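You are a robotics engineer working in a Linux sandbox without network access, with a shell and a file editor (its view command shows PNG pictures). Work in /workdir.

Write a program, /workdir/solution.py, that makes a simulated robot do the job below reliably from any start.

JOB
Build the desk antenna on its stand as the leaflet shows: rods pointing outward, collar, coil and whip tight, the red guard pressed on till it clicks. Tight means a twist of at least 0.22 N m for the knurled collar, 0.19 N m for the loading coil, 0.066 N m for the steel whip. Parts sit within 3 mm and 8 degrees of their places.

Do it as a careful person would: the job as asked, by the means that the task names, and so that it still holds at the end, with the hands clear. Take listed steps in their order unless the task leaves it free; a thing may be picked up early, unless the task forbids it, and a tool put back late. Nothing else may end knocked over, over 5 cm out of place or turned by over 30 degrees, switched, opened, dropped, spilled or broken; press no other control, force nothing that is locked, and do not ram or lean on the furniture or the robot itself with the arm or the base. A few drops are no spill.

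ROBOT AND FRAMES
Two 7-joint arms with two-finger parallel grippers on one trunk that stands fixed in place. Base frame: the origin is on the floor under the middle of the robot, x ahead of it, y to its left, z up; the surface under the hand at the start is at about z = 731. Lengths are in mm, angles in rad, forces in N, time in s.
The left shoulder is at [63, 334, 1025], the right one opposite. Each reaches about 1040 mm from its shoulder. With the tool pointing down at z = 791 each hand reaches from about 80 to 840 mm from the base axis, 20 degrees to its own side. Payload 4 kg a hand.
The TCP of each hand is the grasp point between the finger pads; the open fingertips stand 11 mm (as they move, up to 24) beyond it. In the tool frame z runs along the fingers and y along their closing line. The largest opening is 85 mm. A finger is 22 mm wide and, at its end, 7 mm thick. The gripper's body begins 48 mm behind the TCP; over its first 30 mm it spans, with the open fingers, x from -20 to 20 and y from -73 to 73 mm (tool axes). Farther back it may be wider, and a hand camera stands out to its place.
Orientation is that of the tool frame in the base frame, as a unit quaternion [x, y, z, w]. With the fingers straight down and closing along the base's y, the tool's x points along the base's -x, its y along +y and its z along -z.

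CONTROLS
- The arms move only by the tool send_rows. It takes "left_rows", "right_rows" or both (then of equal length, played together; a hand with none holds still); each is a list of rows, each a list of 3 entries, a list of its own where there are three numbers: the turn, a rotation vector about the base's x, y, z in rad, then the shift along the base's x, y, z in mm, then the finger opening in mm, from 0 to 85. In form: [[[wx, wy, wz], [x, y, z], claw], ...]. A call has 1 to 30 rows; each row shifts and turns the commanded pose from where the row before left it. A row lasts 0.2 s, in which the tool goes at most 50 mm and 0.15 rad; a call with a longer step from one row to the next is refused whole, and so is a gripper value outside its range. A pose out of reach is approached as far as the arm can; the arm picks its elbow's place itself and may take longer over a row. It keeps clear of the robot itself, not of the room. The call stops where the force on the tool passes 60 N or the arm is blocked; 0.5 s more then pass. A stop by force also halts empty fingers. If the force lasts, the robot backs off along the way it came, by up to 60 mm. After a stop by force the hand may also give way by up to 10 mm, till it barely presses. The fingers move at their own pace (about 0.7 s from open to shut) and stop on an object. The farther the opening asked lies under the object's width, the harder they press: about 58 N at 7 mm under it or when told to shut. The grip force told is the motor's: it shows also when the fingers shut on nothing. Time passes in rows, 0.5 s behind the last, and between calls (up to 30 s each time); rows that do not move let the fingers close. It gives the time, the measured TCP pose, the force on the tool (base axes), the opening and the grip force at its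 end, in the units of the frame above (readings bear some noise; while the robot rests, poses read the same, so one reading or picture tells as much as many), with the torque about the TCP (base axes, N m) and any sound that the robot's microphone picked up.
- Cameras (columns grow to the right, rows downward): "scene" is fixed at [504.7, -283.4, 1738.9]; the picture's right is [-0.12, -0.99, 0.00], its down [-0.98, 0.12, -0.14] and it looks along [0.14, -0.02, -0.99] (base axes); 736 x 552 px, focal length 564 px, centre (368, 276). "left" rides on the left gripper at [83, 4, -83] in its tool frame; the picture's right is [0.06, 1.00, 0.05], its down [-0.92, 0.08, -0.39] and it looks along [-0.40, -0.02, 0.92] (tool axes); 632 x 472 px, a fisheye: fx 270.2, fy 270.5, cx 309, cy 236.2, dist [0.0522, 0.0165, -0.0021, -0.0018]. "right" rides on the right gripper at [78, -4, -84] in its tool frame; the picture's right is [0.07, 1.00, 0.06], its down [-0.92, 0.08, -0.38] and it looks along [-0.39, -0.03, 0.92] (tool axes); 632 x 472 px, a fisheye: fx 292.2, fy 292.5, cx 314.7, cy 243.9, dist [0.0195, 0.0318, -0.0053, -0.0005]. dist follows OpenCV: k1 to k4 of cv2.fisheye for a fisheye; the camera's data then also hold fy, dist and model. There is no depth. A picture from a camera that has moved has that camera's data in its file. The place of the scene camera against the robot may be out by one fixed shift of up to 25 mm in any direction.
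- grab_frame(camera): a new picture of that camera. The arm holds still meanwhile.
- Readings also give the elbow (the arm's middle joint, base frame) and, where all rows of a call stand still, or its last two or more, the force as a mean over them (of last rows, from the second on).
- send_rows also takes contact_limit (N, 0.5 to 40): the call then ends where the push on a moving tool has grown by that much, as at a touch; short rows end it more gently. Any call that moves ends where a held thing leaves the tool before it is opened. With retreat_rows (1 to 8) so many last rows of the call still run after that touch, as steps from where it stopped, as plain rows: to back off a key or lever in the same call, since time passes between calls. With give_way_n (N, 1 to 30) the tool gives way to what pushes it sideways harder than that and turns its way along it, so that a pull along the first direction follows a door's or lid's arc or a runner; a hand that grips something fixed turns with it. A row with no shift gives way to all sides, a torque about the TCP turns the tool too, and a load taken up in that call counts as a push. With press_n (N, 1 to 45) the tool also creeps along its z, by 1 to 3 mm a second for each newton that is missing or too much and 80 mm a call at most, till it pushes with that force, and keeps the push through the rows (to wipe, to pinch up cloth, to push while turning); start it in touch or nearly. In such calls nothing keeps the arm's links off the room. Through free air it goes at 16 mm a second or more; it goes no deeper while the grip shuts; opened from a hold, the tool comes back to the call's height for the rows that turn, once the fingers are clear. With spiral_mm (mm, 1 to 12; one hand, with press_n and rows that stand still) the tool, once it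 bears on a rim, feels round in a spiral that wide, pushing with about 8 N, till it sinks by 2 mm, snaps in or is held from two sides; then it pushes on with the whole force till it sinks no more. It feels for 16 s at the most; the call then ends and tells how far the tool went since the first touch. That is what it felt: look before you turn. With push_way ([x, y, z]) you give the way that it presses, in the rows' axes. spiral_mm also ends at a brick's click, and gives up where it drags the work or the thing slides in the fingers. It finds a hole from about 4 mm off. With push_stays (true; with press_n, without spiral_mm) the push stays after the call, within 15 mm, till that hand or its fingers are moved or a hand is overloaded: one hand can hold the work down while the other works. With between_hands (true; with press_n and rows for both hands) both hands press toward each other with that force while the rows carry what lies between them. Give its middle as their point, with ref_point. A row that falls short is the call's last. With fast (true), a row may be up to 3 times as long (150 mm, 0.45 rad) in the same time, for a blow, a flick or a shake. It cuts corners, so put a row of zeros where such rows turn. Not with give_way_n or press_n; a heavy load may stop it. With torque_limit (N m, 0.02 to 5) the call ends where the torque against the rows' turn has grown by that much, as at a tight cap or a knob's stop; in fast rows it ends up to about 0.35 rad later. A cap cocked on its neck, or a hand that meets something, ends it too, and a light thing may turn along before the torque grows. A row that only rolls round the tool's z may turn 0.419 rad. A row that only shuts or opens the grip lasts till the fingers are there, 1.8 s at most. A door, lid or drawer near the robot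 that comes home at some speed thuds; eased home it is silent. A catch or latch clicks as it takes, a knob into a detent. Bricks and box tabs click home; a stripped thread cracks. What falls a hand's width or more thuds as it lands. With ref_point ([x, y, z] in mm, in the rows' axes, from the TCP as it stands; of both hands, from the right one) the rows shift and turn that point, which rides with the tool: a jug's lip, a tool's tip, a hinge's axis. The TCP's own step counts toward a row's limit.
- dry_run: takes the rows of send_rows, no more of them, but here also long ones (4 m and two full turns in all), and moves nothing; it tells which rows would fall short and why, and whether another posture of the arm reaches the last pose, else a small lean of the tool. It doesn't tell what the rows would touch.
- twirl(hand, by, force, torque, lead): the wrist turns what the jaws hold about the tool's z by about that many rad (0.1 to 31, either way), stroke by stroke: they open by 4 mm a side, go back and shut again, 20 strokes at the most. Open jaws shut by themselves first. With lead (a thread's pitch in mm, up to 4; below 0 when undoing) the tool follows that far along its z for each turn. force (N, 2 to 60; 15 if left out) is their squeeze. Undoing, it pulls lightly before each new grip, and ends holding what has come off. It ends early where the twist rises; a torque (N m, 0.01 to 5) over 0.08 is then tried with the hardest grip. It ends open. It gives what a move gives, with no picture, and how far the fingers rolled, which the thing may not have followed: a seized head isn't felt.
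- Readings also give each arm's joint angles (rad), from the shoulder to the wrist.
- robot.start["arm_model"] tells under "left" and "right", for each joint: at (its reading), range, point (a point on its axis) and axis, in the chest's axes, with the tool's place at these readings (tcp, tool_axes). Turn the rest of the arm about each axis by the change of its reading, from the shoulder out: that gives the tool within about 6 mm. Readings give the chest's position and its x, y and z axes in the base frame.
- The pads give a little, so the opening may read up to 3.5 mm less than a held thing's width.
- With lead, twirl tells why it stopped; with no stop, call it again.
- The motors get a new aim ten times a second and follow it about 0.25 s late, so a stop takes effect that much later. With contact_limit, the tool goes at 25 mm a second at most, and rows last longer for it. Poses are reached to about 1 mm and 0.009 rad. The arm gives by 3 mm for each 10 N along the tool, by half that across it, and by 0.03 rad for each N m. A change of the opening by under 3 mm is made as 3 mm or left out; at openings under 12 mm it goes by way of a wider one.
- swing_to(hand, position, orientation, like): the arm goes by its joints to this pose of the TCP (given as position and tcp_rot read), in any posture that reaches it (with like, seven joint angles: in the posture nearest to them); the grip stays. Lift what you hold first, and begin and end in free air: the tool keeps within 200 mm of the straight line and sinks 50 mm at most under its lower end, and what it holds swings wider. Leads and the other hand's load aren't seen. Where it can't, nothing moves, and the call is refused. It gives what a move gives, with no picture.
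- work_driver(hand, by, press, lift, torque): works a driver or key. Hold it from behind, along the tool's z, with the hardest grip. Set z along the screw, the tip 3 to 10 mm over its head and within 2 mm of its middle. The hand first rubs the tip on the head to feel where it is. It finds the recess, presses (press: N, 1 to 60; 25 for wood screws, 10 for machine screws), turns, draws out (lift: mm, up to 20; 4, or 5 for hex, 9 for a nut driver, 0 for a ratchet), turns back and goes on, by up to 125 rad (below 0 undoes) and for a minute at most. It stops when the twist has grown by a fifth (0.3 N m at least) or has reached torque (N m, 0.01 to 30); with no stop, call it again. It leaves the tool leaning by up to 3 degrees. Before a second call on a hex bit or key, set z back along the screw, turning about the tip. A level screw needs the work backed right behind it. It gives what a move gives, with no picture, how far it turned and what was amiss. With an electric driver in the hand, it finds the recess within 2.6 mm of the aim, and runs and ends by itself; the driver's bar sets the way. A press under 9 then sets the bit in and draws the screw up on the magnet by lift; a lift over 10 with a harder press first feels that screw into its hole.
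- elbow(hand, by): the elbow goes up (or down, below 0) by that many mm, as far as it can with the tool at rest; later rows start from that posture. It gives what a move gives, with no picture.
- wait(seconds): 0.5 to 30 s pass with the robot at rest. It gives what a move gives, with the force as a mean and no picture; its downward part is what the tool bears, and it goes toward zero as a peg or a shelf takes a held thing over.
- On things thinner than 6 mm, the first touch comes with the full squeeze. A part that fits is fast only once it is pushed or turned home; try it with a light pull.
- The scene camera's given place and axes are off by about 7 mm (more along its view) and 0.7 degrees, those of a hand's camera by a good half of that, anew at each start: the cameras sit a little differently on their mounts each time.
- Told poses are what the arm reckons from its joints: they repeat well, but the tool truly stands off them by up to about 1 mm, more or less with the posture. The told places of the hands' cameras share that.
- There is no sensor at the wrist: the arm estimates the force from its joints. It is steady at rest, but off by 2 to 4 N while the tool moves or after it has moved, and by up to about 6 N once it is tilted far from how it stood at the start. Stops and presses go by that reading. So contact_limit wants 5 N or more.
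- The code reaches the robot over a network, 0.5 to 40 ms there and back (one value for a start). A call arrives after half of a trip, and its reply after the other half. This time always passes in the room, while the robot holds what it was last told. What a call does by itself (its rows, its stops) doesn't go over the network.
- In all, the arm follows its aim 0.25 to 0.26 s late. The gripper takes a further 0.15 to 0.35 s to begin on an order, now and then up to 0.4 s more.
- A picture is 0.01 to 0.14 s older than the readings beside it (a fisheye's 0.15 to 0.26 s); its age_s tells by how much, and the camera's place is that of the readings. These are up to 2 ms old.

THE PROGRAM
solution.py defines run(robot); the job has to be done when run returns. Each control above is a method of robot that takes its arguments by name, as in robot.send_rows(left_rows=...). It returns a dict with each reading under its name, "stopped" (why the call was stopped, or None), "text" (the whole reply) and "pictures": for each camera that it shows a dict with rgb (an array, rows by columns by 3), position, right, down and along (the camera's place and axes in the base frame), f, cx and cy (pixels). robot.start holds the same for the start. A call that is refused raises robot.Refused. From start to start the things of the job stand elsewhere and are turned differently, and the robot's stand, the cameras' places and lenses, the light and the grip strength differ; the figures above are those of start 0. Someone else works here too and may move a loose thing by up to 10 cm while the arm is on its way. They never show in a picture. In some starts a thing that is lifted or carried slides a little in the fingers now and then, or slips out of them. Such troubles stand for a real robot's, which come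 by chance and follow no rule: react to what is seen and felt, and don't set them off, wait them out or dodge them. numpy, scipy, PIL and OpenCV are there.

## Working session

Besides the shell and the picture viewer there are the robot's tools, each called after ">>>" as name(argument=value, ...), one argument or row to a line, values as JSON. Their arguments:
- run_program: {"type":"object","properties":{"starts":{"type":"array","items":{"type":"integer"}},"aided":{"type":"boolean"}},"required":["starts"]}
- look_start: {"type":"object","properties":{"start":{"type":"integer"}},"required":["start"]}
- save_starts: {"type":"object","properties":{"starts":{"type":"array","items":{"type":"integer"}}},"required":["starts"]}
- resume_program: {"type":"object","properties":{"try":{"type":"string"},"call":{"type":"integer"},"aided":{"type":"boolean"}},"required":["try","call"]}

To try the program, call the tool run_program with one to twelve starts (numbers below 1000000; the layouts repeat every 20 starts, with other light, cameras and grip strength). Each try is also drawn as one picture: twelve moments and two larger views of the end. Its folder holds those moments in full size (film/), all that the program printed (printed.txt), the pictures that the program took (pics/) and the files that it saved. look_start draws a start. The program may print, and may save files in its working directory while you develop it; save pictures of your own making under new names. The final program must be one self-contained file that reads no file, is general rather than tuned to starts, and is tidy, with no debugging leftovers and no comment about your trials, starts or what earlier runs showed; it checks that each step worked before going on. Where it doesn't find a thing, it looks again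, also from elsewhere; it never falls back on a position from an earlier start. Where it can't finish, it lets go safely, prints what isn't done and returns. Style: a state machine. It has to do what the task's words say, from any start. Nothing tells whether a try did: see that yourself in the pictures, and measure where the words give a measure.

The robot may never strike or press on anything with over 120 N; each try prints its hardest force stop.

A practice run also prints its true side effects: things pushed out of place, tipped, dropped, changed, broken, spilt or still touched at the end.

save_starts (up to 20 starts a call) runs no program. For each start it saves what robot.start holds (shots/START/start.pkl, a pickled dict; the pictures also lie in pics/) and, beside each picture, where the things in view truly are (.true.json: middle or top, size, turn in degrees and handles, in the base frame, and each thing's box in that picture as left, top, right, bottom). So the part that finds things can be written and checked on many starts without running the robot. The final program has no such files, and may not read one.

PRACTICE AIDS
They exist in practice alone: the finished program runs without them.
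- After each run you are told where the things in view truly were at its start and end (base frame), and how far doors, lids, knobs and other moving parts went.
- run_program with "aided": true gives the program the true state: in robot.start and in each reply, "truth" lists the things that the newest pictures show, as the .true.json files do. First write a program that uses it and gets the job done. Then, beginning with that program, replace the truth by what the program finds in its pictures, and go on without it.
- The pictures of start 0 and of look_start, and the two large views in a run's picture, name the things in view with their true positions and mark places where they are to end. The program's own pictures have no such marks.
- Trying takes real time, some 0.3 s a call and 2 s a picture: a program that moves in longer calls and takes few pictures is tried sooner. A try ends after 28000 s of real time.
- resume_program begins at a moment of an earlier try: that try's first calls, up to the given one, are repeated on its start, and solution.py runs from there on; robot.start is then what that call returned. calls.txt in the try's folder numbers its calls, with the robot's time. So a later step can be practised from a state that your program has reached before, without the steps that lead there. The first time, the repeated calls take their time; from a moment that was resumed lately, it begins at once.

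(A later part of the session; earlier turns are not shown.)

```bash
cd /workdir && cat src/a_head.py src/f_arm.py src/g_room.py
```

```text
"""Builds the desk antenna on its stand with the right arm.

Lengths are in mm, angles in rad unless a name says otherwise. The parts are found by fitting
solid models to pictures of the hand camera, whose mounting is first calibrated on the stand.
"""
import contextlib
import copy
import itertools
import math
from dataclasses import dataclass, field, replace
from enum import Enum
from functools import cached_property

import cv2
import numpy as np
from scipy import ndimage
from scipy.spatial import cKDTree
from scipy.spatial.transform import Rotation

DEG = math.pi / 180
EX, EY, EZ = np.eye(3)


# ---------------------------------------------------------------- geometry

def turn(vector):
    """Rotation matrix of a rotation vector."""
    return cv2.Rodrigues(np.asarray(vector, float))[0]


def turn_vector(matrix):
    return Rotation.from_matrix(matrix).as_rotvec()


def unit(v):
    return v / (np.linalg.norm(v, axis=-1, keepdims=True) + 1e-12)


def length(v):
    return float(np.linalg.norm(v))


def wrap(angle, period=2 * math.pi):
    return (angle + period / 2) % period - period / 2


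def level(angle):
    """Horizontal unit vector."""
    return np.array([math.cos(angle), math.sin(angle), 0.0])


def bearing(v):
    return math.atan2(v[1], v[0])


def angle_between(a, b):
    return math.atan2(length(np.cross(a, b)), float(a @ b))


def turn_onto(a, b):
    """The smallest rotation that takes direction a to direction b."""
    return turn(unit(np.cross(a, b)) * angle_between(a, b))


@dataclass(frozen=True, eq=False)
class Pose:
    p: np.ndarray
    R: np.ndarray = field(default_factory=lambda: np.eye(3))

    def __call__(self, points):
        return np.asarray(points) @ self.R.T + self.p

    def __mul__(self, other):
        return Pose(self(other.p), self.R @ other.R)

    def inverse(self):
        return Pose(-self.p @ self.R, self.R.T)

    def shifted(self, by):
        return Pose(self.p + by, self.R)

    def turned(self, matrix, about):
        return Pose(about + matrix @ (self.p - about), matrix @ self.R)



# ---------------------------------------------------------------- the arm

SHOULDER = np.array([61.0, -335.0, 1025.0])
UPPER_ARM, FOREARM, WRIST_TO_TCP = 420.8, 314.4, 309.5
FINGERS_DOWN = np.diag([1.0, -1.0, -1.0])
EASY_SPIN = 25 * DEG                    # the hand's spin against the arm's bearing with the wrist mid-range
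OPEN, SHUT = 85.0, 0.0


class Trouble(Exception):
    """A step went wrong and may be tried again."""


class NoWay(Trouble):
    """The arm cannot get to a pose, and has not moved."""


class CannotFinish(Exception):
    """There is no way to go on."""


def stacked(poses):
    return np.array([pose.p for pose in poses]), np.array([pose.R for pose in poses])


def dot(a, b):
    return (a * b).sum(-1)


def elbows(wrists, swivel):
    """Where the elbow is when it is swung outward by an angle."""
    way = unit(wrists - SHOULDER)
    span = np.clip(np.linalg.norm(wrists - SHOULDER, axis=1, keepdims=True), 245, 734)
    along = (UPPER_ARM ** 2 - FOREARM ** 2 + span ** 2) / (2 * span)
    right = unit(np.cross(way, EZ))
    out = math.cos(swivel) * np.cross(right, way) + math.sin(swivel) * right
    return SHOULDER + along * way + np.sqrt(UPPER_ARM ** 2 - along ** 2) * out


def excess(value, easy, limit):
    """A cost that grows from 0 at an easy value to 10 at the limit, and is endless beyond."""
    part = np.maximum((value - easy) / (limit - easy), 0)
    return np.where(part > 1, np.inf, 10 * part ** 2)


def strain(tools):
    """How awkward each tool pose is for the arm."""
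    p, R = stacked(tools)
    fingers, closing = R[:, :, 2], R[:, :, 1]
    wrists = p - WRIST_TO_TCP * fingers
    span = np.linalg.norm(wrists - SHOULDER, axis=1)
    costs = []
    for swivel in (0, 20 * DEG, 40 * DEG, 60 * DEG):
        elbow = elbows(wrists, swivel)
        forearm = unit(wrists - elbow)
        hinge = unit(np.cross(forearm, fingers))
        roll, bend, spin = np.arccos(np.clip([dot(unit(np.cross(elbow - SHOULDER, forearm)), hinge),
                                              dot(forearm, fingers), -dot(hinge, closing)], -1, 1))
        costs.append(excess(roll, 1.5, 2.5) + excess(bend, 1.7, 1.98) + excess(bend, 0.7, 0.25)
                     + excess(spin, 1.5, 2.75) + 4 * (swivel - 35 * DEG) ** 2)
    return np.min(costs, 0) + excess(span, 680, 729) + excess(span, 360, 280) + excess(wrists[:, 0], 260, 170)


def hand(spin, lean=np.zeros(3)):
    """The tool's axes: fingers down, spun about the vertical, then leant by a rotation vector."""
    return turn(lean) @ turn(spin * EZ) @ FINGERS_DOWN


def lean_of(tool):
    return unit(np.cross(-EZ, tool.R[:, 2])) * angle_between(-EZ, tool.R[:, 2])


def spin_of(tool, near=0.0):
    """The hand's spin, counted so that the wrist's last joint is within half a turn of an angle."""
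    middle = bearing(tool.p - WRIST_TO_TCP * tool.R[:, 2] - SHOULDER) + EASY_SPIN + near
    return middle + wrap(bearing(turn(-lean_of(tool)) @ tool.R[:, 0]) - middle)


def row(a, b, opening):
    return [turn_vector(b.R @ a.R.T).tolist(), (b.p - a.p).tolist(), float(opening)]


def straight(a, b, step):
    """The poses after a on the straight way to b."""
    swing = turn_vector(b.R @ a.R.T)
    count = max(1, math.ceil(length(b.p - a.p) / step), math.ceil(length(swing) / 0.13))
    return [Pose(a.p + t * (b.p - a.p), turn(t * swing) @ a.R) for t in np.arange(1, count + 1) / count]


class Arm:
    """The robot's right arm."""

    def __init__(self, robot, bench):
        self.robot, self.bench, self.reply = robot, bench, robot.start
        self.asked = OPEN
        self.heard = ''

    def pose(self, side):
        return Pose(np.array(self.reply[side + '_position'], float),
                    Rotation.from_quat(self.reply[side + '_tcp_rot']).as_matrix())

    @property
    def tool(self):
        return self.pose('right')

    @property
    def spin(self):
        return spin_of(self.tool, self.reply['right_joint angles'][6])

    @property
    def width(self):
        return self.reply['right_grip_width']

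    @property
    def force(self):
        return np.array(self.reply['right_ft_force'], float)

    def moment(self, axis):
        """The torque on the tool about a vertical axis, in N m."""
        return self.reply['right_wrist_torque'][2] + np.cross(self.tool.p - axis, self.force)[2] / 1000

    def look(self):
        picture = self.robot.grab_frame(camera='right')['pictures']['right']
        return View(picture, self.tool, self.width, self.bench)

    def wait(self, seconds=0.5):
        self.reply = self.robot.wait(seconds=seconds)

    def send(self, rows, side='right', **options):
        """Plays rows. Tells whether a limit among the options ended them."""
        for first in range(0, len(rows), 30):
            self.reply = self.robot.send_rows(**{side + '_rows': rows[first:first + 30]}, **options)
            self.heard += str(self.reply.get('heard') or '')
            stopped = self.reply['stopped']
            if stopped and 'left the tool' in stopped and self.width < 2:
                raise Trouble('the part slipped out of the fingers')
            if stopped and not options:
                raise Trouble('the arm was stopped: ' + stopped)
            if stopped:
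                return True
        return False

    def follow(self, path, rest=0, **options):
        poses = [self.tool, *path, *[path[-1]] * rest]
        return self.send([row(a, b, self.asked) for a, b in zip(poses, poses[1:])], **options)

    def can_follow(self, path):
        poses = [self.tool, *path[::-(len(path) // 30 + 1)][::-1]]
        answer = self.robot.dry_run(right_rows=[row(a, b, self.asked) for a, b in zip(poses, poses[1:])])
        return 'right hand would fall short' not in answer

    def shift(self, by, step=25.0, **options):
        return self.follow(straight(self.tool, self.tool.shifted(by), step), **options)

    def stay(self, rows, **options):
        return self.follow([self.tool] * rows, **options)

    def grip(self, opening):
        self.asked = min(max(opening, SHUT), OPEN)
        self.stay(1)

    def take(self, width):
        self.grip(SHUT)
        if not max(width - 3.5, 2) < self.width < width + 2:
            raise Trouble(f'the fingers shut to {self.width:.0f} mm instead of {width:.0f}')

    def settle(self, goal, within=0.3):
        """Corrects the small errors that the sticking joints leave after a move."""
        for _ in range(7):
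            tool = self.tool
            off, swing = goal.p - tool.p, turn_vector(goal.R @ tool.R.T)
            if length(off * [1, 1, 0.4]) < within and length(swing) < within / 35:
                return
            gain = 1.0 if length(off) > 2.5 or length(swing) > 0.03 else 0.65
            self.follow(straight(tool, Pose(tool.p + gain * off, turn(gain * swing) @ tool.R), 20))
        if length(goal.p - self.tool.p) > 3:
            raise Trouble('the arm does not reach its aim')

    def park_left(self):
        start = self.pose('left')
        above = Pose(np.array([*start.p[:2], 1100]), start.R)
        aside = Pose(np.array([380.0, 420.0, 1100.0]), turn(-60 * DEG * EZ) @ start.R)
        poses = [start, *straight(start, above, 45), *straight(above, aside, 45)]
        self.send([row(a, b, OPEN) for a, b in zip(poses, poses[1:])], 'left')


# ---------------------------------------------------------------- keeping clear

def spheres(boxes, margin):
    """Rows of x, y, z and radius that fill boxes, with their corners."""
    rows = []
    for box in boxes:
        radius = (box.high - box.low).min() / 2
        ticks = [np.linspace(low + radius, high - radius, math.ceil((high - low) / radius - 1.01))
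                 for low, high in zip(box.low, box.high)]
        rows += [[*centre, radius + margin] for centre in itertools.product(*ticks)]
        rows += [[*corner, margin] for corner in box.lattice((), 1)]
    return np.array(rows)


HAND_BODY = np.vstack([
    spheres([Box([-19, -70, -86], [19, 70, -48])], 1.0),
    spheres([Box([-55, -18, -125], [-30, 18, -85]), Box([62, -16, -140], [100, 16, -82]),
             Box([38, -47, -172], [78, 47, -138])], 5.0),
    [[0, 0, -115, 48], [0, 0, -150, 52], *([0, 0, -z, 60] for z in (190, 230, 270, 310))]])


class Obstacles:
    def __init__(self, points, table):
        self.tree, self.table = cKDTree(points), table

    def gaps(self, centres, radii):
        """The least gap, up to 30 mm, of each set of spheres."""
        gaps = np.full(centres.shape[:2], 30.0)
        for size in np.unique(np.ceil(radii / 20)):
            chosen = np.ceil(radii / 20) == size
            gaps[:, chosen] = self.tree.query(centres[:, chosen], distance_upper_bound=20 * size + 30)[0] - radii[chosen]
        return np.minimum(gaps.min(1), 30.0)

    def clearance(self, tools, opening, load=np.zeros((0, 4)), airborne=False):
        """The gap that the arm, the hand and its load keep at each tool pose."""
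        p, R = stacked(tools)
        balls = np.vstack([HAND_BODY, spheres(finger_boxes(opening), 0.5), load])
        centres = p[:, None] + balls[:, :3] @ R.transpose(0, 2, 1)
        wrists = p - WRIST_TO_TCP * R[:, :, 2]
        forearm = np.stack([wrists + t * (elbows(wrists, swivel) - wrists)
                            for swivel in (15 * DEG, 55 * DEG) for t in (0.2, 0.4, 0.6)], 1)
        heights = (centres[..., 2] - balls[:, 3] - self.table)[:, :None if airborne else len(HAND_BODY)]
        return np.min([self.gaps(centres, balls[:, 3]), self.gaps(forearm, np.full(6, 60.0)), heights.min(1)], 0)


class Room:
    """What stands on the table: the known things, and a height map of everything else."""
    CELL = 4.0

    def __init__(self, bench):
        self.bench, self.things = bench, []
        self.grid = np.dstack(np.meshgrid(np.arange(100, 1200, self.CELL), np.arange(-1200, 450, self.CELL), indexing='ij'))
        self.bare = np.zeros(self.grid.shape[:2], bool)
        self.clutter = np.zeros((0, 3))

    def surface(self, thing):
        return thing.pose(thing.kind.shape.hull * self.bench.scale)

    def at_height(self, cells, height):
        return np.column_stack([self.grid[cells], np.zeros(cells.sum()) + self.bench.table + height])

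    def distance_to(self, points):
        """How far each cell is from the nearest of some points, seen from above."""
        free = np.ones(self.bare.shape, np.uint8)
        cells = np.round((points[:, :2] - self.grid[0, 0]) / self.CELL).astype(int)
        free[tuple(np.clip(cells, 0, np.array(free.shape) - 1).T)] = 0
        return self.CELL * cv2.distanceTransform(free, cv2.DIST_L2, 5)

    def carve(self, views):
        """Maps the unknown things: space is free where some picture shows bare table through it."""
        def hidden(cells, height):
            cells = cells.copy()
            for view in views:
                if cells.any():
                    cells[cells] = sample(view.bare, view.project(self.at_height(cells, height))) == 0
            return cells

        taken = hidden(np.ones_like(self.bare), 2)
        known = np.vstack([self.surface(thing)[thing.kind.shape.hull[:, 0] < thing.kind.size + 6] for thing in self.things])
        taken = ndimage.binary_opening(taken & (self.distance_to(known) > 10), np.ones((3, 3)), border_value=1)
        self.bare = ~taken
        taken = ndimage.binary_erosion(taken, border_value=1)
        taken &= ~np.logical_and.accumulate(taken, 0)            # the floor before the table's edge
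        limit = self.height_limit(taken, views)
        layers = []
        for height in np.arange(4, 330, 6.0):
            above = hidden(taken, height + 14) & (limit > height + 6)
            layers.append(self.at_height(taken & ~(above & ndimage.binary_erosion(taken, border_value=1)), height))
            taken = above
        self.clutter = np.vstack(layers)

    def height_limit(self, taken, views):
        """Things on the table are low, but for the white leaflets that lean back at its far side."""
        back = np.logical_and.accumulate(taken[::-1], 0)[::-1]
        depth = self.CELL * np.cumsum(back, 0)
        points = self.at_height(back, 10)
        light, seen = np.zeros((2, len(points)))
        for view in views:
            pixels = view.project(points)
            weight = sample(view.clear, pixels) * unit(view.camera.p - points)[:, 2] ** 8
            light, seen = light + weight * (sample(view.rgb, pixels).min(1) > 0.6 * TABLE_GREY), seen + weight
        dark = np.zeros(back.shape, np.float32)
        dark[back] = light < 0.5 * seen
        dark = ndimage.maximum_filter(ndimage.uniform_filter(dark, 7) > 0.6, 9)
        slope = 12 + 1.55 * ndimage.maximum_filter(depth, (1, 11))
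        return np.where(back, np.maximum(slope, 105 * dark), 105)

    def obstacles(self, without=None, also=()):
        points = [self.surface(thing) for thing in (*self.things, *also) if thing is not without]
        return Obstacles(np.vstack([self.clutter, np.zeros((1, 3)), *points]), self.bench.table)

    def free_spots(self, thing, stand, count=5):
        """Roomy places within easy reach to put a thing down, the handiest first."""
        others = np.vstack([self.surface(other) for other in self.things if other is not thing])
        room = np.minimum(self.distance_to(others), self.distance_to(self.at_height(~self.bare, 0)))
        room -= thing.kind.shape.radius
        reach, to_stand, to_thing = (np.linalg.norm(self.grid - p[:2], axis=2) for p in (SHOULDER, stand.pose.p, thing.pose.p))
        cost = (excess(room, 70, 10) + excess(reach, 560, 690) + excess(reach, 420, 300) + excess(to_stand, 250, 170)
                + to_thing / 100 + to_stand / 200)
        spots = []
        while len(spots) < count and np.isfinite(cost.min()):
            spot = self.grid[np.unravel_index(cost.argmin(), cost.shape)]
            cost[np.linalg.norm(self.grid - spot, axis=2) < 70] = np.inf
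            spots.append(np.array([*spot, 0]))
        return spots


def within_reach(pose, span=712.0):
    """The pose, drawn in level toward the shoulder as far as the arm needs."""
    wrist = pose.p - WRIST_TO_TCP * pose.R[:, 2] - SHOULDER
    over = length(wrist[:2]) - math.sqrt(max(span ** 2 - wrist[2] ** 2, 1e4))
    return pose.shifted(-max(over, 0) * level(bearing(wrist)))


def routes(start, spin, goal, step):
    """Ways from one tool pose to another, the lowest first: up, across, and down."""
    turns = np.array([[spin, *lean_of(start)], [spin_of(goal), *lean_of(goal)]])
    span = max(712.0, *(length(pose.p - WRIST_TO_TCP * pose.R[:, 2] - SHOULDER) + 0.01 for pose in (start, goal)))
    across = length((goal.p - start.p)[:2])
    climb = goal.p[2] - start.p[2]
    options = [(rise, 0, short) for rise in (0, 30, 70) for short in (130, 210) if rise < climb and short < across]
    options += [(max(climb, 0) + rise, max(-climb, 0) + rise, across) for rise in (0, 25, 55, 90, 130, 180, 240, 310)]
    for first, last, short in options:
        turning_point = goal.p + (start.p - goal.p) * short / (across + 1e-9)
        corners = np.array([start.p, start.p + first * EZ, [*turning_point[:2], start.p[2] + first],
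                            [*turning_point[:2], goal.p[2] + last], goal.p + last * EZ, goal.p])
        legs = np.linalg.norm(np.diff(corners, axis=0), axis=1)
        shares = np.cumsum([0, 0, legs[1], legs[2], legs[3] + 1, 0])
        states = np.hstack([corners, turns[0] + np.outer(shares / shares[-1], turns[1] - turns[0])])
        path = [start]
        for a, b in zip(states, states[1:]):
            count = math.ceil(max(length((b - a)[:3]) / step, length((b - a)[3:]) / 0.11) - 1e-3)
            for state in np.linspace(a, b, count + 1)[1:]:
                path += straight(path[-1], within_reach(Pose(state[:3], hand(state[3], state[4:])), span), 49)
        yield path[1:] or [goal]
```

```bash
cd /workdir && cat src/b_shapes.py src/c_kit.py src/h_plan.py devtail.py
```

```text
# ---------------------------------------------------------------- solid models

class Cone:
    """A cylinder or frustum along the z axis of its frame."""

    def __init__(self, z0, z1, r0, r1=None, colour=None, rims=(0, 1), frame=Pose(np.zeros(3))):
        self.z = np.array([z0, z1], float)
        self.r = np.array([r0, r0 if r1 is None else r1], float)
        self.colour, self.rims, self.frame = colour, rims, frame
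        self.slope = (self.r[1] - self.r[0]) / (z1 - z0)

    def holds(self, points, margin):
        x, y, z = np.moveaxis((points - self.frame.p) @ self.frame.R, -1, 0)
        radius = self.r[0] + self.slope * (z - self.z[0]) + margin
        return (z > self.z[0] - margin) & (z < self.z[1] + margin) & (x * x + y * y < radius ** 2)

    @staticmethod
    def ring(radius, step):
        a = np.linspace(0, 2 * math.pi, max(8, 4 * round(math.pi * radius / step / 2)), endpoint=False)
        return np.stack([np.cos(a), np.sin(a), 0 * a], 1)

    def creases(self, step):
        for end in self.rims:
            out = self.ring(self.r[end], step)
            yield self.frame(out * self.r[end] + EZ * self.z[end]), np.cross(EZ, out) @ self.frame.R.T

    def outlines(self, eye, step):
        eye = (eye - self.frame.p) @ self.frame.R
        cosine = (self.r[0] + self.slope * (eye[2] - self.z[0])) / (math.hypot(*eye[:2]) + 1e-9)
        count = int((self.z[1] - self.z[0]) / step)
        if abs(cosine) < 0.98 and count:
            for side in (-1, 1):
                out = level(bearing(eye) + side * math.acos(cosine))
                a, b = self.frame(np.outer(self.r, out) + np.outer(self.z, EZ))
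                yield a + np.outer((np.arange(count) + 0.5) / count, b - a), np.tile(unit(b - a), (count, 1))

    def skin(self, step):
        for t in np.linspace(0.05, 0.95, int((self.z[1] - self.z[0]) / step) + 2):
            z, r = self.z @ [1 - t, t], self.r @ [1 - t, t]
            out = self.ring(r, step)
            yield self.frame(out * r + EZ * z), unit(out - EZ * self.slope) @ self.frame.R.T
        for end, sign in ((0, -1), (1, 1)):
            for r in np.arange(self.r[end] - 1.2, 0, -step):
                out = self.ring(r, step)
                yield self.frame(out * r + EZ * self.z[end]), np.tile(sign * self.frame.R[:, 2], (len(out), 1))


class Box:
    def __init__(self, low, high, colour=None, sharp=True):
        self.low, self.high = np.minimum(low, high).astype(float), np.maximum(low, high).astype(float)
        self.colour, self.sharp = colour, sharp

    def holds(self, points, margin):
        return ((points > self.low - margin) & (points < self.high + margin)).all(-1)

    def ticks(self, axis, step):
        count = max(2, int((self.high[axis] - self.low[axis]) / step))
        return np.linspace(self.low[axis] + 1.5, self.high[axis] - 1.5, count)

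    def lattice(self, free, step):
        ticks = [self.ticks(i, step) if i in free else [self.low[i], self.high[i]] for i in range(3)]
        return np.stack(np.meshgrid(*ticks), -1).reshape(-1, 3)

    def creases(self, step):
        for axis in range(3 * self.sharp):
            points = self.lattice([axis], step)
            yield points, np.tile(np.eye(3)[axis], (len(points), 1))

    def outlines(self, eye, step):
        return ()

    def skin(self, step):
        for axis in range(3):
            points = self.lattice({0, 1, 2} - {axis}, step)
            yield points, np.outer(np.where(points[:, axis] > self.low[axis], 1.0, -1.0), np.eye(3)[axis])


def joined(pairs):
    pairs = list(pairs)
    return tuple(np.concatenate(column) for column in zip(*pairs))


class Shape:
    """Solids less cavities, at the nominal size."""

    def __init__(self, solids, cavities=(), step=2.0):
        self.solids, self.cavities, self.step = solids, cavities, step
        points, along = joined(pair for s in (*solids, *cavities) for pair in s.creases(step))
        real = ~self.hollow(points, -0.3)
        self.creases = points[real], along[real]
        points, normals, colours = joined((p, n, np.full(len(p), s.colour or '', 'U8'))
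                                          for s in solids for p, n in s.skin(1.5 * step))
        real = ~self.hollow(points, 0.3) & ~self.holds(points + 0.3 * normals, 0)
        self.skin, self.normals, self.colours = points[real], normals[real], colours[real]
        self.hull = np.vstack([self.skin, self.creases[0]])
        self.low, self.high = self.hull.min(0), self.hull.max(0)
        self.middle = (self.low + self.high) / 2
        self.radius = float(np.linalg.norm(self.hull - self.middle, axis=1).max())
        self.marks = np.cumsum(0.7 * 1.1 ** np.arange(40))
        self.marks = self.marks[self.marks < 2 * self.radius]

    def hollow(self, points, margin):
        inside = np.zeros(points.shape[:-1], bool)
        for cavity in self.cavities:
            inside |= cavity.holds(points, margin)
        return inside

    def holds(self, points, margin):
        return np.any([s.holds(points, margin) for s in self.solids], 0) & ~self.hollow(points, 0.01 - margin)

    def in_sight(self, points, eye):
        rays = points[:, None] + unit(eye - points)[:, None] * self.marks[:, None]
        return ~self.holds(rays, -0.08).any(1)

    def edges(self, eye):
        """Points and directions of the edges that show from the eye."""
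        points, along = joined([self.creases, *(pair for s in self.solids for pair in s.outlines(eye, self.step))])
        seen = self.in_sight(points, eye)
        return points[seen], along[seen]

    def faces(self, eye, count=80):
        """Some coloured surface points that show from the eye, with their colours."""
        chosen = np.flatnonzero(((unit(eye - self.skin) * self.normals).sum(1) > 0.45) & (self.colours != ''))
        chosen = chosen[::len(chosen) // count + 1]
        chosen = chosen[self.in_sight(self.skin[chosen], eye)]
        return self.skin[chosen], self.colours[chosen]



# ---------------------------------------------------------------- the kit

ALONG_ROD = Pose(21.0 * EZ, turn(90 * DEG * EY))
SOCKETS = [21.5 * level(i * 90 * DEG) for i in range(4)]


def centred_box(x, y, z0, z1, colour=None, at=np.zeros(3), sharp=True):
    return Box(at + [-x / 2, -y / 2, z0], at + [x / 2, y / 2, z1], colour, sharp)


@dataclass(frozen=True, eq=False)
class Kind:
    name: str
    folds: int              # how many turns about its axis look the same; 0 for a round thing
    colour: str             # the blob that it makes in a picture: its colour,
    height: float           # the height of its middle
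    size: float             # and its radius
    shape: Shape


STAND = Kind('stand', 4, 'black', 20, 60, Shape(
    [Cone(0, 19, 60, colour='black'), Cone(19, 22, 60, 57, 'black', rims=(1,)), Cone(22, 76, 11, rims=(1,)),
     centred_box(14.5, 14.5, 76, 92), Cone(92, 131, 4.8, rims=()), Cone(131, 161.5, 2.8, rims=(1,))], step=3.0))
SLEEVE = Kind('sleeve', 0, 'copper', 28, 20, Shape(
    [Cone(0, 52, 15.5, colour='copper')], [Cone(0, 50.5, 11.7), Cone(50.5, 52, 11.7, 13.4, rims=(1,))]))
HUB = Kind('hub', 4, 'blue', 11, 27, Shape(
    [centred_box(64, 20.8, 0, 18, 'blue'), centred_box(20.8, 64, 0, 18, 'blue'),
     centred_box(28, 28, 0, 18, 'blue', sharp=False)],
    [centred_box(15.2, 15.2, 0, 18), *(centred_box(15, 15, 4, 17.2, at=at) for at in SOCKETS),
     *(centred_box(18, 18, 17.2, 18, at=at, sharp=False) for at in SOCKETS)]))
ROD = Kind('rod', 1, 'yellow', 15, 11, Shape(
    [centred_box(14, 14, 0, 26, 'yellow'), Cone(7, 16, 3.3, colour='yellow', rims=(1,), frame=ALONG_ROD),
     Cone(16, 88.5, 1.6, rims=(), frame=ALONG_ROD), Cone(88.5, 98.3, 2.5, colour='black', frame=ALONG_ROD)]))
DISC = Kind('disc', 0, 'pale', 8, 27, Shape(
    [Cone(0, 7.8, 27, colour='pale'), Cone(7.8, 14, 12.8, colour='pale')], [Cone(0, 14, 5.3)]))
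COLLAR = Kind('collar', 0, 'yellow', 9, 15, Shape([Cone(0, 14, 14.7, colour='yellow')], [Cone(0, 14, 5.3)]))
INSULATOR = Kind('insulator', 0, 'pale', 15, 12, Shape(
    [Cone(0, 18, 12, colour='pale')], [Cone(0, 16.7, 3.5), Cone(16.7, 18, 3.5, 5, rims=())]))
COIL = Kind('coil', 0, 'wound', 22, 15, Shape(
    [Cone(0, 8, 13, colour='black', rims=(0,)), Cone(8, 36, 13, colour='wound', rims=()),
     Cone(36, 41, 13, colour='black', rims=(1,)), Cone(41, 44, 13, 8.5, 'black', rims=(1,)),
     Cone(44, 51, 2.5, rims=(1,))], [Cone(0, 10, 3.5, rims=(0,))], step=1.4))
WHIP = Kind('whip', 0, 'steel', 17, 11, Shape(
    [Cone(0, 30, 8), Cone(30, 36, 8, 2.3, rims=()), Cone(36, 92, 2.3, rims=(1,))]))
HOLDER = Kind('whip holder', 0, 'grey', 6, 24, Shape(
    [Cone(0, 6, 24, colour='grey'), Cone(6, 19, 11, colour='grey')]))
WHIP_IN_HOLDER = Pose(6.0 * EZ)
FULL_HOLDER = Kind('whip in its holder', 0, 'grey', 6, 24, Shape(
    [*HOLDER.shape.solids, *(Cone(*s.z, *s.r, rims=s.rims, frame=WHIP_IN_HOLDER) for s in WHIP.shape.solids)]))
GUARD = Kind('guard', 0, 'red', 9, 9, Shape(
    [Cone(0, 15.3, 7, colour='red', rims=(0,)), Cone(15.3, 18, 7, 4.2, 'red', rims=(1,))],
    [Cone(0, 10, 2.8, rims=(0,))], step=1.0))


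@dataclass(eq=False)
class Thing:
    kind: Kind
    pose: Pose


# ---------------------------------------------------------------- choosing a hold

@dataclass(frozen=True, eq=False)
class Grip:
    """A place on a part that the pads can take, at the nominal size."""
    centre: tuple
    width: float
    floor: float = 0.0      # the pads stay above this height on the part while it is mounted
    leans: tuple = ()       # least and most angle in degrees of the fingers to its axis for mounting
    axes: tuple = ()        # the lines on which the fingers can close; any, if the part is round


GRIPS = {
    SLEEVE: [Grip((0, 0, 41), 31, 20, (30, 45))],
    HUB: [Grip((0, 0, 11), 64, 1.5, (25, 45), (EX, EY))],
    ROD: [Grip((4.5, 0, 22), 14, 15.7, (0, 35), (EY,)), Grip((0, 0, 15), 14, axes=(EY,)), Grip((0, 0, 13), 26, axes=(EZ,))],
    DISC: [Grip((0, 0, 6), 54, 1, (0, 30))],
    COLLAR: [Grip((0, 0, 9), 29.5, 2, (0, 0))],
    INSULATOR: [Grip((0, 0, 12), 24, 2.5, (0, 35))],
    COIL: [Grip((0, 0, 24), 25.7, 6, (0, 20))],
    WHIP: [Grip((0, 0, 50), 4.5, 38, (0, 25)), Grip((0, 0, 22), 16)],
    GUARD: [Grip((0, 0, 9), 14, -20, (0, 90))],
}
HOVER = 45.0                # how high the hand waits over a part, and how high it lifts it
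STEEPEST = 58 * DEG         # the most that the hand leans at the table


@dataclass(frozen=True, eq=False)
class Plan:
    cost: float
    hold: Pose              # the tool in the part's frame
    width: float
    opening: float
    targets: list           # poses of the part that will do
    rise: float             # how far straight up the way must be free there


def hold_axes(thing, grip):
    """The tool's axes, in a thing's frame, with which it can come at a grip from above."""
    up = thing.pose.R[2]
    if grip.axes:
        lines = [side * axis for axis in grip.axes for side in (-1, 1)]
    elif abs(up[2]) > 0.97:
        lines = [level(angle * DEG) for angle in range(0, 360, 15)]
    else:
        lines = [level(bearing(up) + (side + off) * DEG) for side in (-90, 90) for off in (0, -15, 15)]
    for closing in lines:
        first = -EZ if abs(closing[2]) < 0.9 else -EX
        for pitch in np.arange(0, 360, 5) * DEG:
            fingers = first * math.cos(pitch) + np.cross(closing, first) * math.sin(pitch)
            if -fingers @ up > math.cos(STEEPEST):
                yield np.column_stack([np.cross(closing, fingers), closing, fingers])


def deepest_hold(centre, width, R, floors):
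    """The hold that covers a grip's centre best with the pads above some planes, and by how much it does."""
    aside = np.arange(-7.0, 8.0)
    depth = np.full(len(aside), 11.0)
    for normal, height in floors:
        x, y, z = normal @ R
        room = centre @ normal + aside * x - 11 * abs(x) - (width / 2 + 12) * abs(y) - height
        depth = np.minimum(depth, room / max(-z, 1e-3))
    cover = np.minimum(depth, 11 - abs(aside))
    best = (cover - 0.2 * abs(aside)).argmax()
    return Pose(centre + R @ [aside[best], 0, depth[best] - fingertip(width)], R), cover[best]


def centred(hold, planned):
    """A hold as it is once the closing pads have pushed the part to their middle and squared it."""
    centre = planned(fingertip(20) * EZ)
    hold = hold.turned(turn_onto(hold.R[:, 1], planned.R[:, 1]), centre)
    return hold.shifted(planned.R[:, 1] * ((centre - hold.p) @ planned.R[:, 1]))


def column_costs(tools, rise, opening, obstacles):
    """The cost of coming straight down onto each tool pose from a height."""
    costs = np.maximum(strain(tools), strain([tool.shifted(rise * EZ) for tool in tools]))
    usable = np.flatnonzero(np.isfinite(costs))
    if len(usable):
        heights = np.linspace(0, rise, 2 + int(rise / 22))
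        gaps = obstacles.clearance([tools[i].shifted(h * EZ) for i in usable for h in heights], opening)
        costs[usable] += excess(gaps.reshape(len(usable), -1).min(1), 9, 0.8)
    return costs


def placings(hold, targets, rise, opening, obstacles):
    """The targets that can be reached with a hold, with their costs, the best first."""
    tools = [target * hold for target in targets]
    later = np.arange(len(tools)) // 24 * 0.4
    easiest = np.argsort(strain(tools) + later)[:40]
    costs = column_costs([tools[i] for i in easiest], rise, opening, obstacles) + later[easiest]
    return [(costs[i], targets[easiest[i]]) for i in np.argsort(costs) if np.isfinite(costs[i])]


def best_plan(thing, targets, rise, mounting, obstacles, scale, shunned=()):
    """The cheapest way to hold a thing both where it lies and at one of some targets; None if there is none."""
    hull = thing.kind.shape.hull * scale
    itself = Obstacles(hull, -np.inf)
    up, up_then = thing.pose.R[2], targets[0].R[2]
    options = []
    for grip in GRIPS[thing.kind]:
        if mounting and not grip.leans:
            continue
        least, most = np.array(grip.leans) * DEG if mounting else (0, STEEPEST)
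        floors = [(up, (hull @ up).min() + 1.6), (up_then, grip.floor * scale if mounting else (hull @ up_then).min() + 2)]
        width, holds, costs = grip.width * scale, [], []
        for R in hold_axes(thing, grip):
            lean, lean_then = (math.acos(np.clip(-R[:, 2] @ u, -1, 1)) for u in (up, up_then))
            if least - 0.01 < lean_then < most + 0.01:
                hold, cover = deepest_hold(np.array(grip.centre) * scale, width, R, floors)
                if cover > 0.5 and itself.gaps(hold(HAND_BODY[None, :, :3]), HAND_BODY[:, 3])[0] > 1:
                    tried = sum(length(turn_vector(R @ other.R.T)) < 0.3 for other in shunned)
                    holds.append(hold)
                    costs.append(3 * lean ** 2 + 3 * lean_then ** 2 + 12 * abs(R[:, 1] @ up)
                                 + 0.6 * float(excess(cover, 5, 0.5)) + 8 * tried)
        for spare, penalty in ((16, 0), (8, 3)) if holds else ():
            opening = min(width + spare, OPEN)
            here = column_costs([thing.pose * hold for hold in holds], HOVER, opening, obstacles)
            options += [Plan(a + b + penalty, hold, width, opening, targets, rise)
                        for a, b, hold in zip(costs, here, holds) if np.isfinite(b)]
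    best, known = None, {}
    for option in sorted(options, key=lambda plan: plan.cost):
        if best and option.cost >= best.cost:
            break
        hold = option.hold
        alike = thing.kind.folds == 0 and abs(up_then[2]) > 0.9
        key = tuple(np.round([*hold.R[2], hold.p[2]] if alike else [*hold.R.ravel(), *hold.p], 2))
        if key not in known:
            known[key] = min([np.inf, *(cost for cost, _ in placings(hold, targets, rise, option.width + 8, obstacles))])
        if option.cost + known[key] < (best.cost if best else np.inf):
            best = replace(option, cost=option.cost + known[key])
    return best



# ======== development only
import sys,time,pickle,traceback,os
np.set_printoptions(suppress=True,precision=1,linewidth=200)
_run=run
TN={'stand':'antenna stand','sleeve':'copper sleeve','hub':'cross hub','rod':'radial rod','disc':'clamp disc','collar':'knurled collar','insulator':'insulator','coil':'loading coil','whip':'steel whip','guard':'tip guard'}
class Spy:
    def __init__(s,r):
        s.r=r; s.start=r.start; s.Refused=r.Refused; s.n=0; s.truth=r.start.get('truth') or []; s.f=open('replies.pkl','wb'); s.keep('start',{},r.start)
    def keep(s,name,k,a):
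        a=dict(a); a['pictures']={c:{x:y for x,y in p.items() if x!='rgb'} for c,p in (a.get('pictures') or {}).items()}; pickle.dump((name,k,a),s.f); s.f.flush()
    def __getattr__(s,name):
        def call(**k):
            s.n+=1
            try: a=getattr(s.r,name)(**k)
            except s.Refused as e: print('  #',s.n,name,'REFUSED',e); s.keep(name,k,{'refused':str(e)}); raise
            s.keep(name,k,a)
            if name=='grab_frame': s.truth=a.get('truth') or []; print('  #',s.n,'pic')
            elif name=='dry_run':
                if 'right hand would fall short' in a: print('  #',s.n,'SHORT',a['text'][29:200])
            else:
                o={x:y for x,y in k.items() if not x.endswith('rows') and x!='push_way'}
                ex={x[:30]:y for x,y in a.items() if not x.startswith(('left_','right_','chest','stopped','stops')) and 'joints allow' not in x and x not in('text','pictures','truth','clock')}
                print('  #',s.n,a['clock'],len(k.get('right_rows',())),*[f'{x[:7]}={y}' for x,y in o.items()],np.array(a['right_position']),'F',np.array(a['right_ft_force']),'T',a['right_wrist_torque'][2],'w',a['right_grip_width'],int(a['right_grip_force']),'q',np.array(a['right_joint angles'])[[2,4,5,6]],(a['stopped'] or '').replace('(right hand)','').split(';')[0][:110],ex or '')
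            return a
        return call
def verr(B,t):
    c=t.pose(t.kind.shape.middle*B.scale); T=[x for x in B.arm.robot.truth if x['name']==TN.get(t.kind.name)]
    if not T: return ''
    x=min(T,key=lambda x:length(x['centre']-c)); return f"{t.kind.name[:4]}{c-x['centre']} y{x['yaw']:.0f} t{x['tilt']}"
def wrapm(name,after=None):
    f=getattr(Builder,name)
    def g(B,*a,**k):
        state=name.upper() in State.__members__
        if state:
            print('>',name,B.step.kind.name,'call',B.arm.robot.n,'cpu',round(time.process_time()),'wall',round(time.time()-T0))
            if B.stand is not None and B.loose: snap(B,name)
        r=f(B,*a,**k)
        if after: print('=',name,after(B,r))
        return r
    setattr(Builder,name,g)
class P_(pickle.Pickler):
    def persistent_id(s,o):
        if isinstance(o,Kind): return [k for k,v in globals().items() if v is o][0]
        if isinstance(o,type) and globals().get(o.__name__) is o and o.__module__==__name__: return o.__name__
class U_(pickle.Unpickler):
    def persistent_load(s,i): return globals()[i]
def snap(B,name):
    os.makedirs('snap',exist_ok=True)
    if getattr(B,'_cl',None)!=id(B.room.clutter): B._cl=id(B.room.clutter); np.savez_compressed('snap/room.npz',c=B.room.clutter,b=B.room.bare)
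    d={k:v for k,v in vars(B).items() if k not in('arm','room','views','_cl') and not isinstance(v,View)}
    P_(open(f'snap/{B.arm.robot.n}_{name}.pkl','wb')).dump((d,B.room.things,B.arm.asked))
def unsnap(B,f):
    d,things,asked=U_(open(f,'rb')).load(); vars(B.bench).update(vars(d.pop('bench'))); vars(B).update(d); B.room.things=things; B.arm.asked=asked
    z=np.load(os.path.dirname(f)+'/room.npz'); B.room.clutter,B.room.bare=z['c'],z['b']
def held(B): return verr(B,Thing(B.part.kind,B.held_pose())) if B.hold else ''
AFTER={'survey':lambda B,r:(round(B.bench.table,1),round(B.scale,3),verr(B,B.stand)),
 'calibrate':lambda B,r:(B.bench.mount.p,round(B.bench.table,1),round(B.scale,3),verr(B,B.stand)),
 'find':lambda B,r:f"{B.bench.mount.p} {B.bench.table:.1f} {B.scale:.3f} yaw {bearing(B.stand.pose.R[:,0])/DEG:.1f} "+' '.join(f'{t.kind.name[:4]}{t.pose.p[:2].astype(int)}{match(t,nearest_views(B.views,t.pose.p,4)):.2f}' for t in B.room.things),
 'choose':lambda B,r:B.part and B.plan and f"{B.part.kind.name} {B.part.pose.p} mount={B.mounting} cost {B.plan.cost:.1f} lean {length(lean_of(B.part.pose*B.plan.hold))/DEG:.0f}>{length(lean_of(B.plan.targets[0]*B.plan.hold))/DEG:.0f} open+{B.plan.opening-B.plan.width:.0f}",
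 'in_hand':lambda B,r:f"seen-held {r.p-B.hold.inverse().p} {held(B)}",
 'locate_stand':lambda B,r:f"{r} {B.stand.pose.p} {verr(B,B.stand)} "+(f"hub {B.mounted[1].pose.p} {bearing(B.mounted[1].pose.R[:,0])/DEG:.1f} {verr(B,B.mounted[1])}" if B.step.kind is ROD else ''),
 'lower':lambda B,r:f'above {r:.1f} {B.held_pose().p}',
 'twist_on_opening':lambda B,r:f'{r:.3f} spin {B.arm.spin/DEG:.0f}',
 'stroke':lambda B,r:np.array(r)/DEG,
 'examine':lambda B,r:r,
 'search':lambda B,r:B.part and f'{B.part.pose.p} up {B.part.pose.R[2]*10} {verr(B,B.part)}',
 'release':lambda B,r:' '.join(verr(B,t) for t in [B.stand]+[t for t in B.mounted[:-1] if t.kind in(COLLAR,COIL)]+B.mounted[-1:])}
for _n in {s.name.lower() for s in State}-{'done'}|set(AFTER):
    if hasattr(Builder,_n): wrapm(_n,AFTER.get(_n))
_match=match
def match(t,views):
    r=_match(t,views); who=sys._getframe(1).f_code.co_name
    if who in vars(Builder): print('   match',who,t.kind.name,round(float(r),2))
    return r
RESUME=None
def run(robot):
    global T0
    T0=time.time(); out=sys.stdout; sys.stdout=open('log.txt','w',buffering=1)
    spy=Spy(robot)
    if RESUME:
        n,name=os.path.basename(RESUME)[:-4].split('_',1); spy.n=int(n)
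        def survey(B): unsnap(B,RESUME); return State[name.upper()]
        Builder.survey=survey
    try: _run(spy)
    except Exception: traceback.print_exc(file=sys.stdout)
    finally: sys.stdout=out
    print(open('log.txt').read().splitlines()[-1][:150])
```

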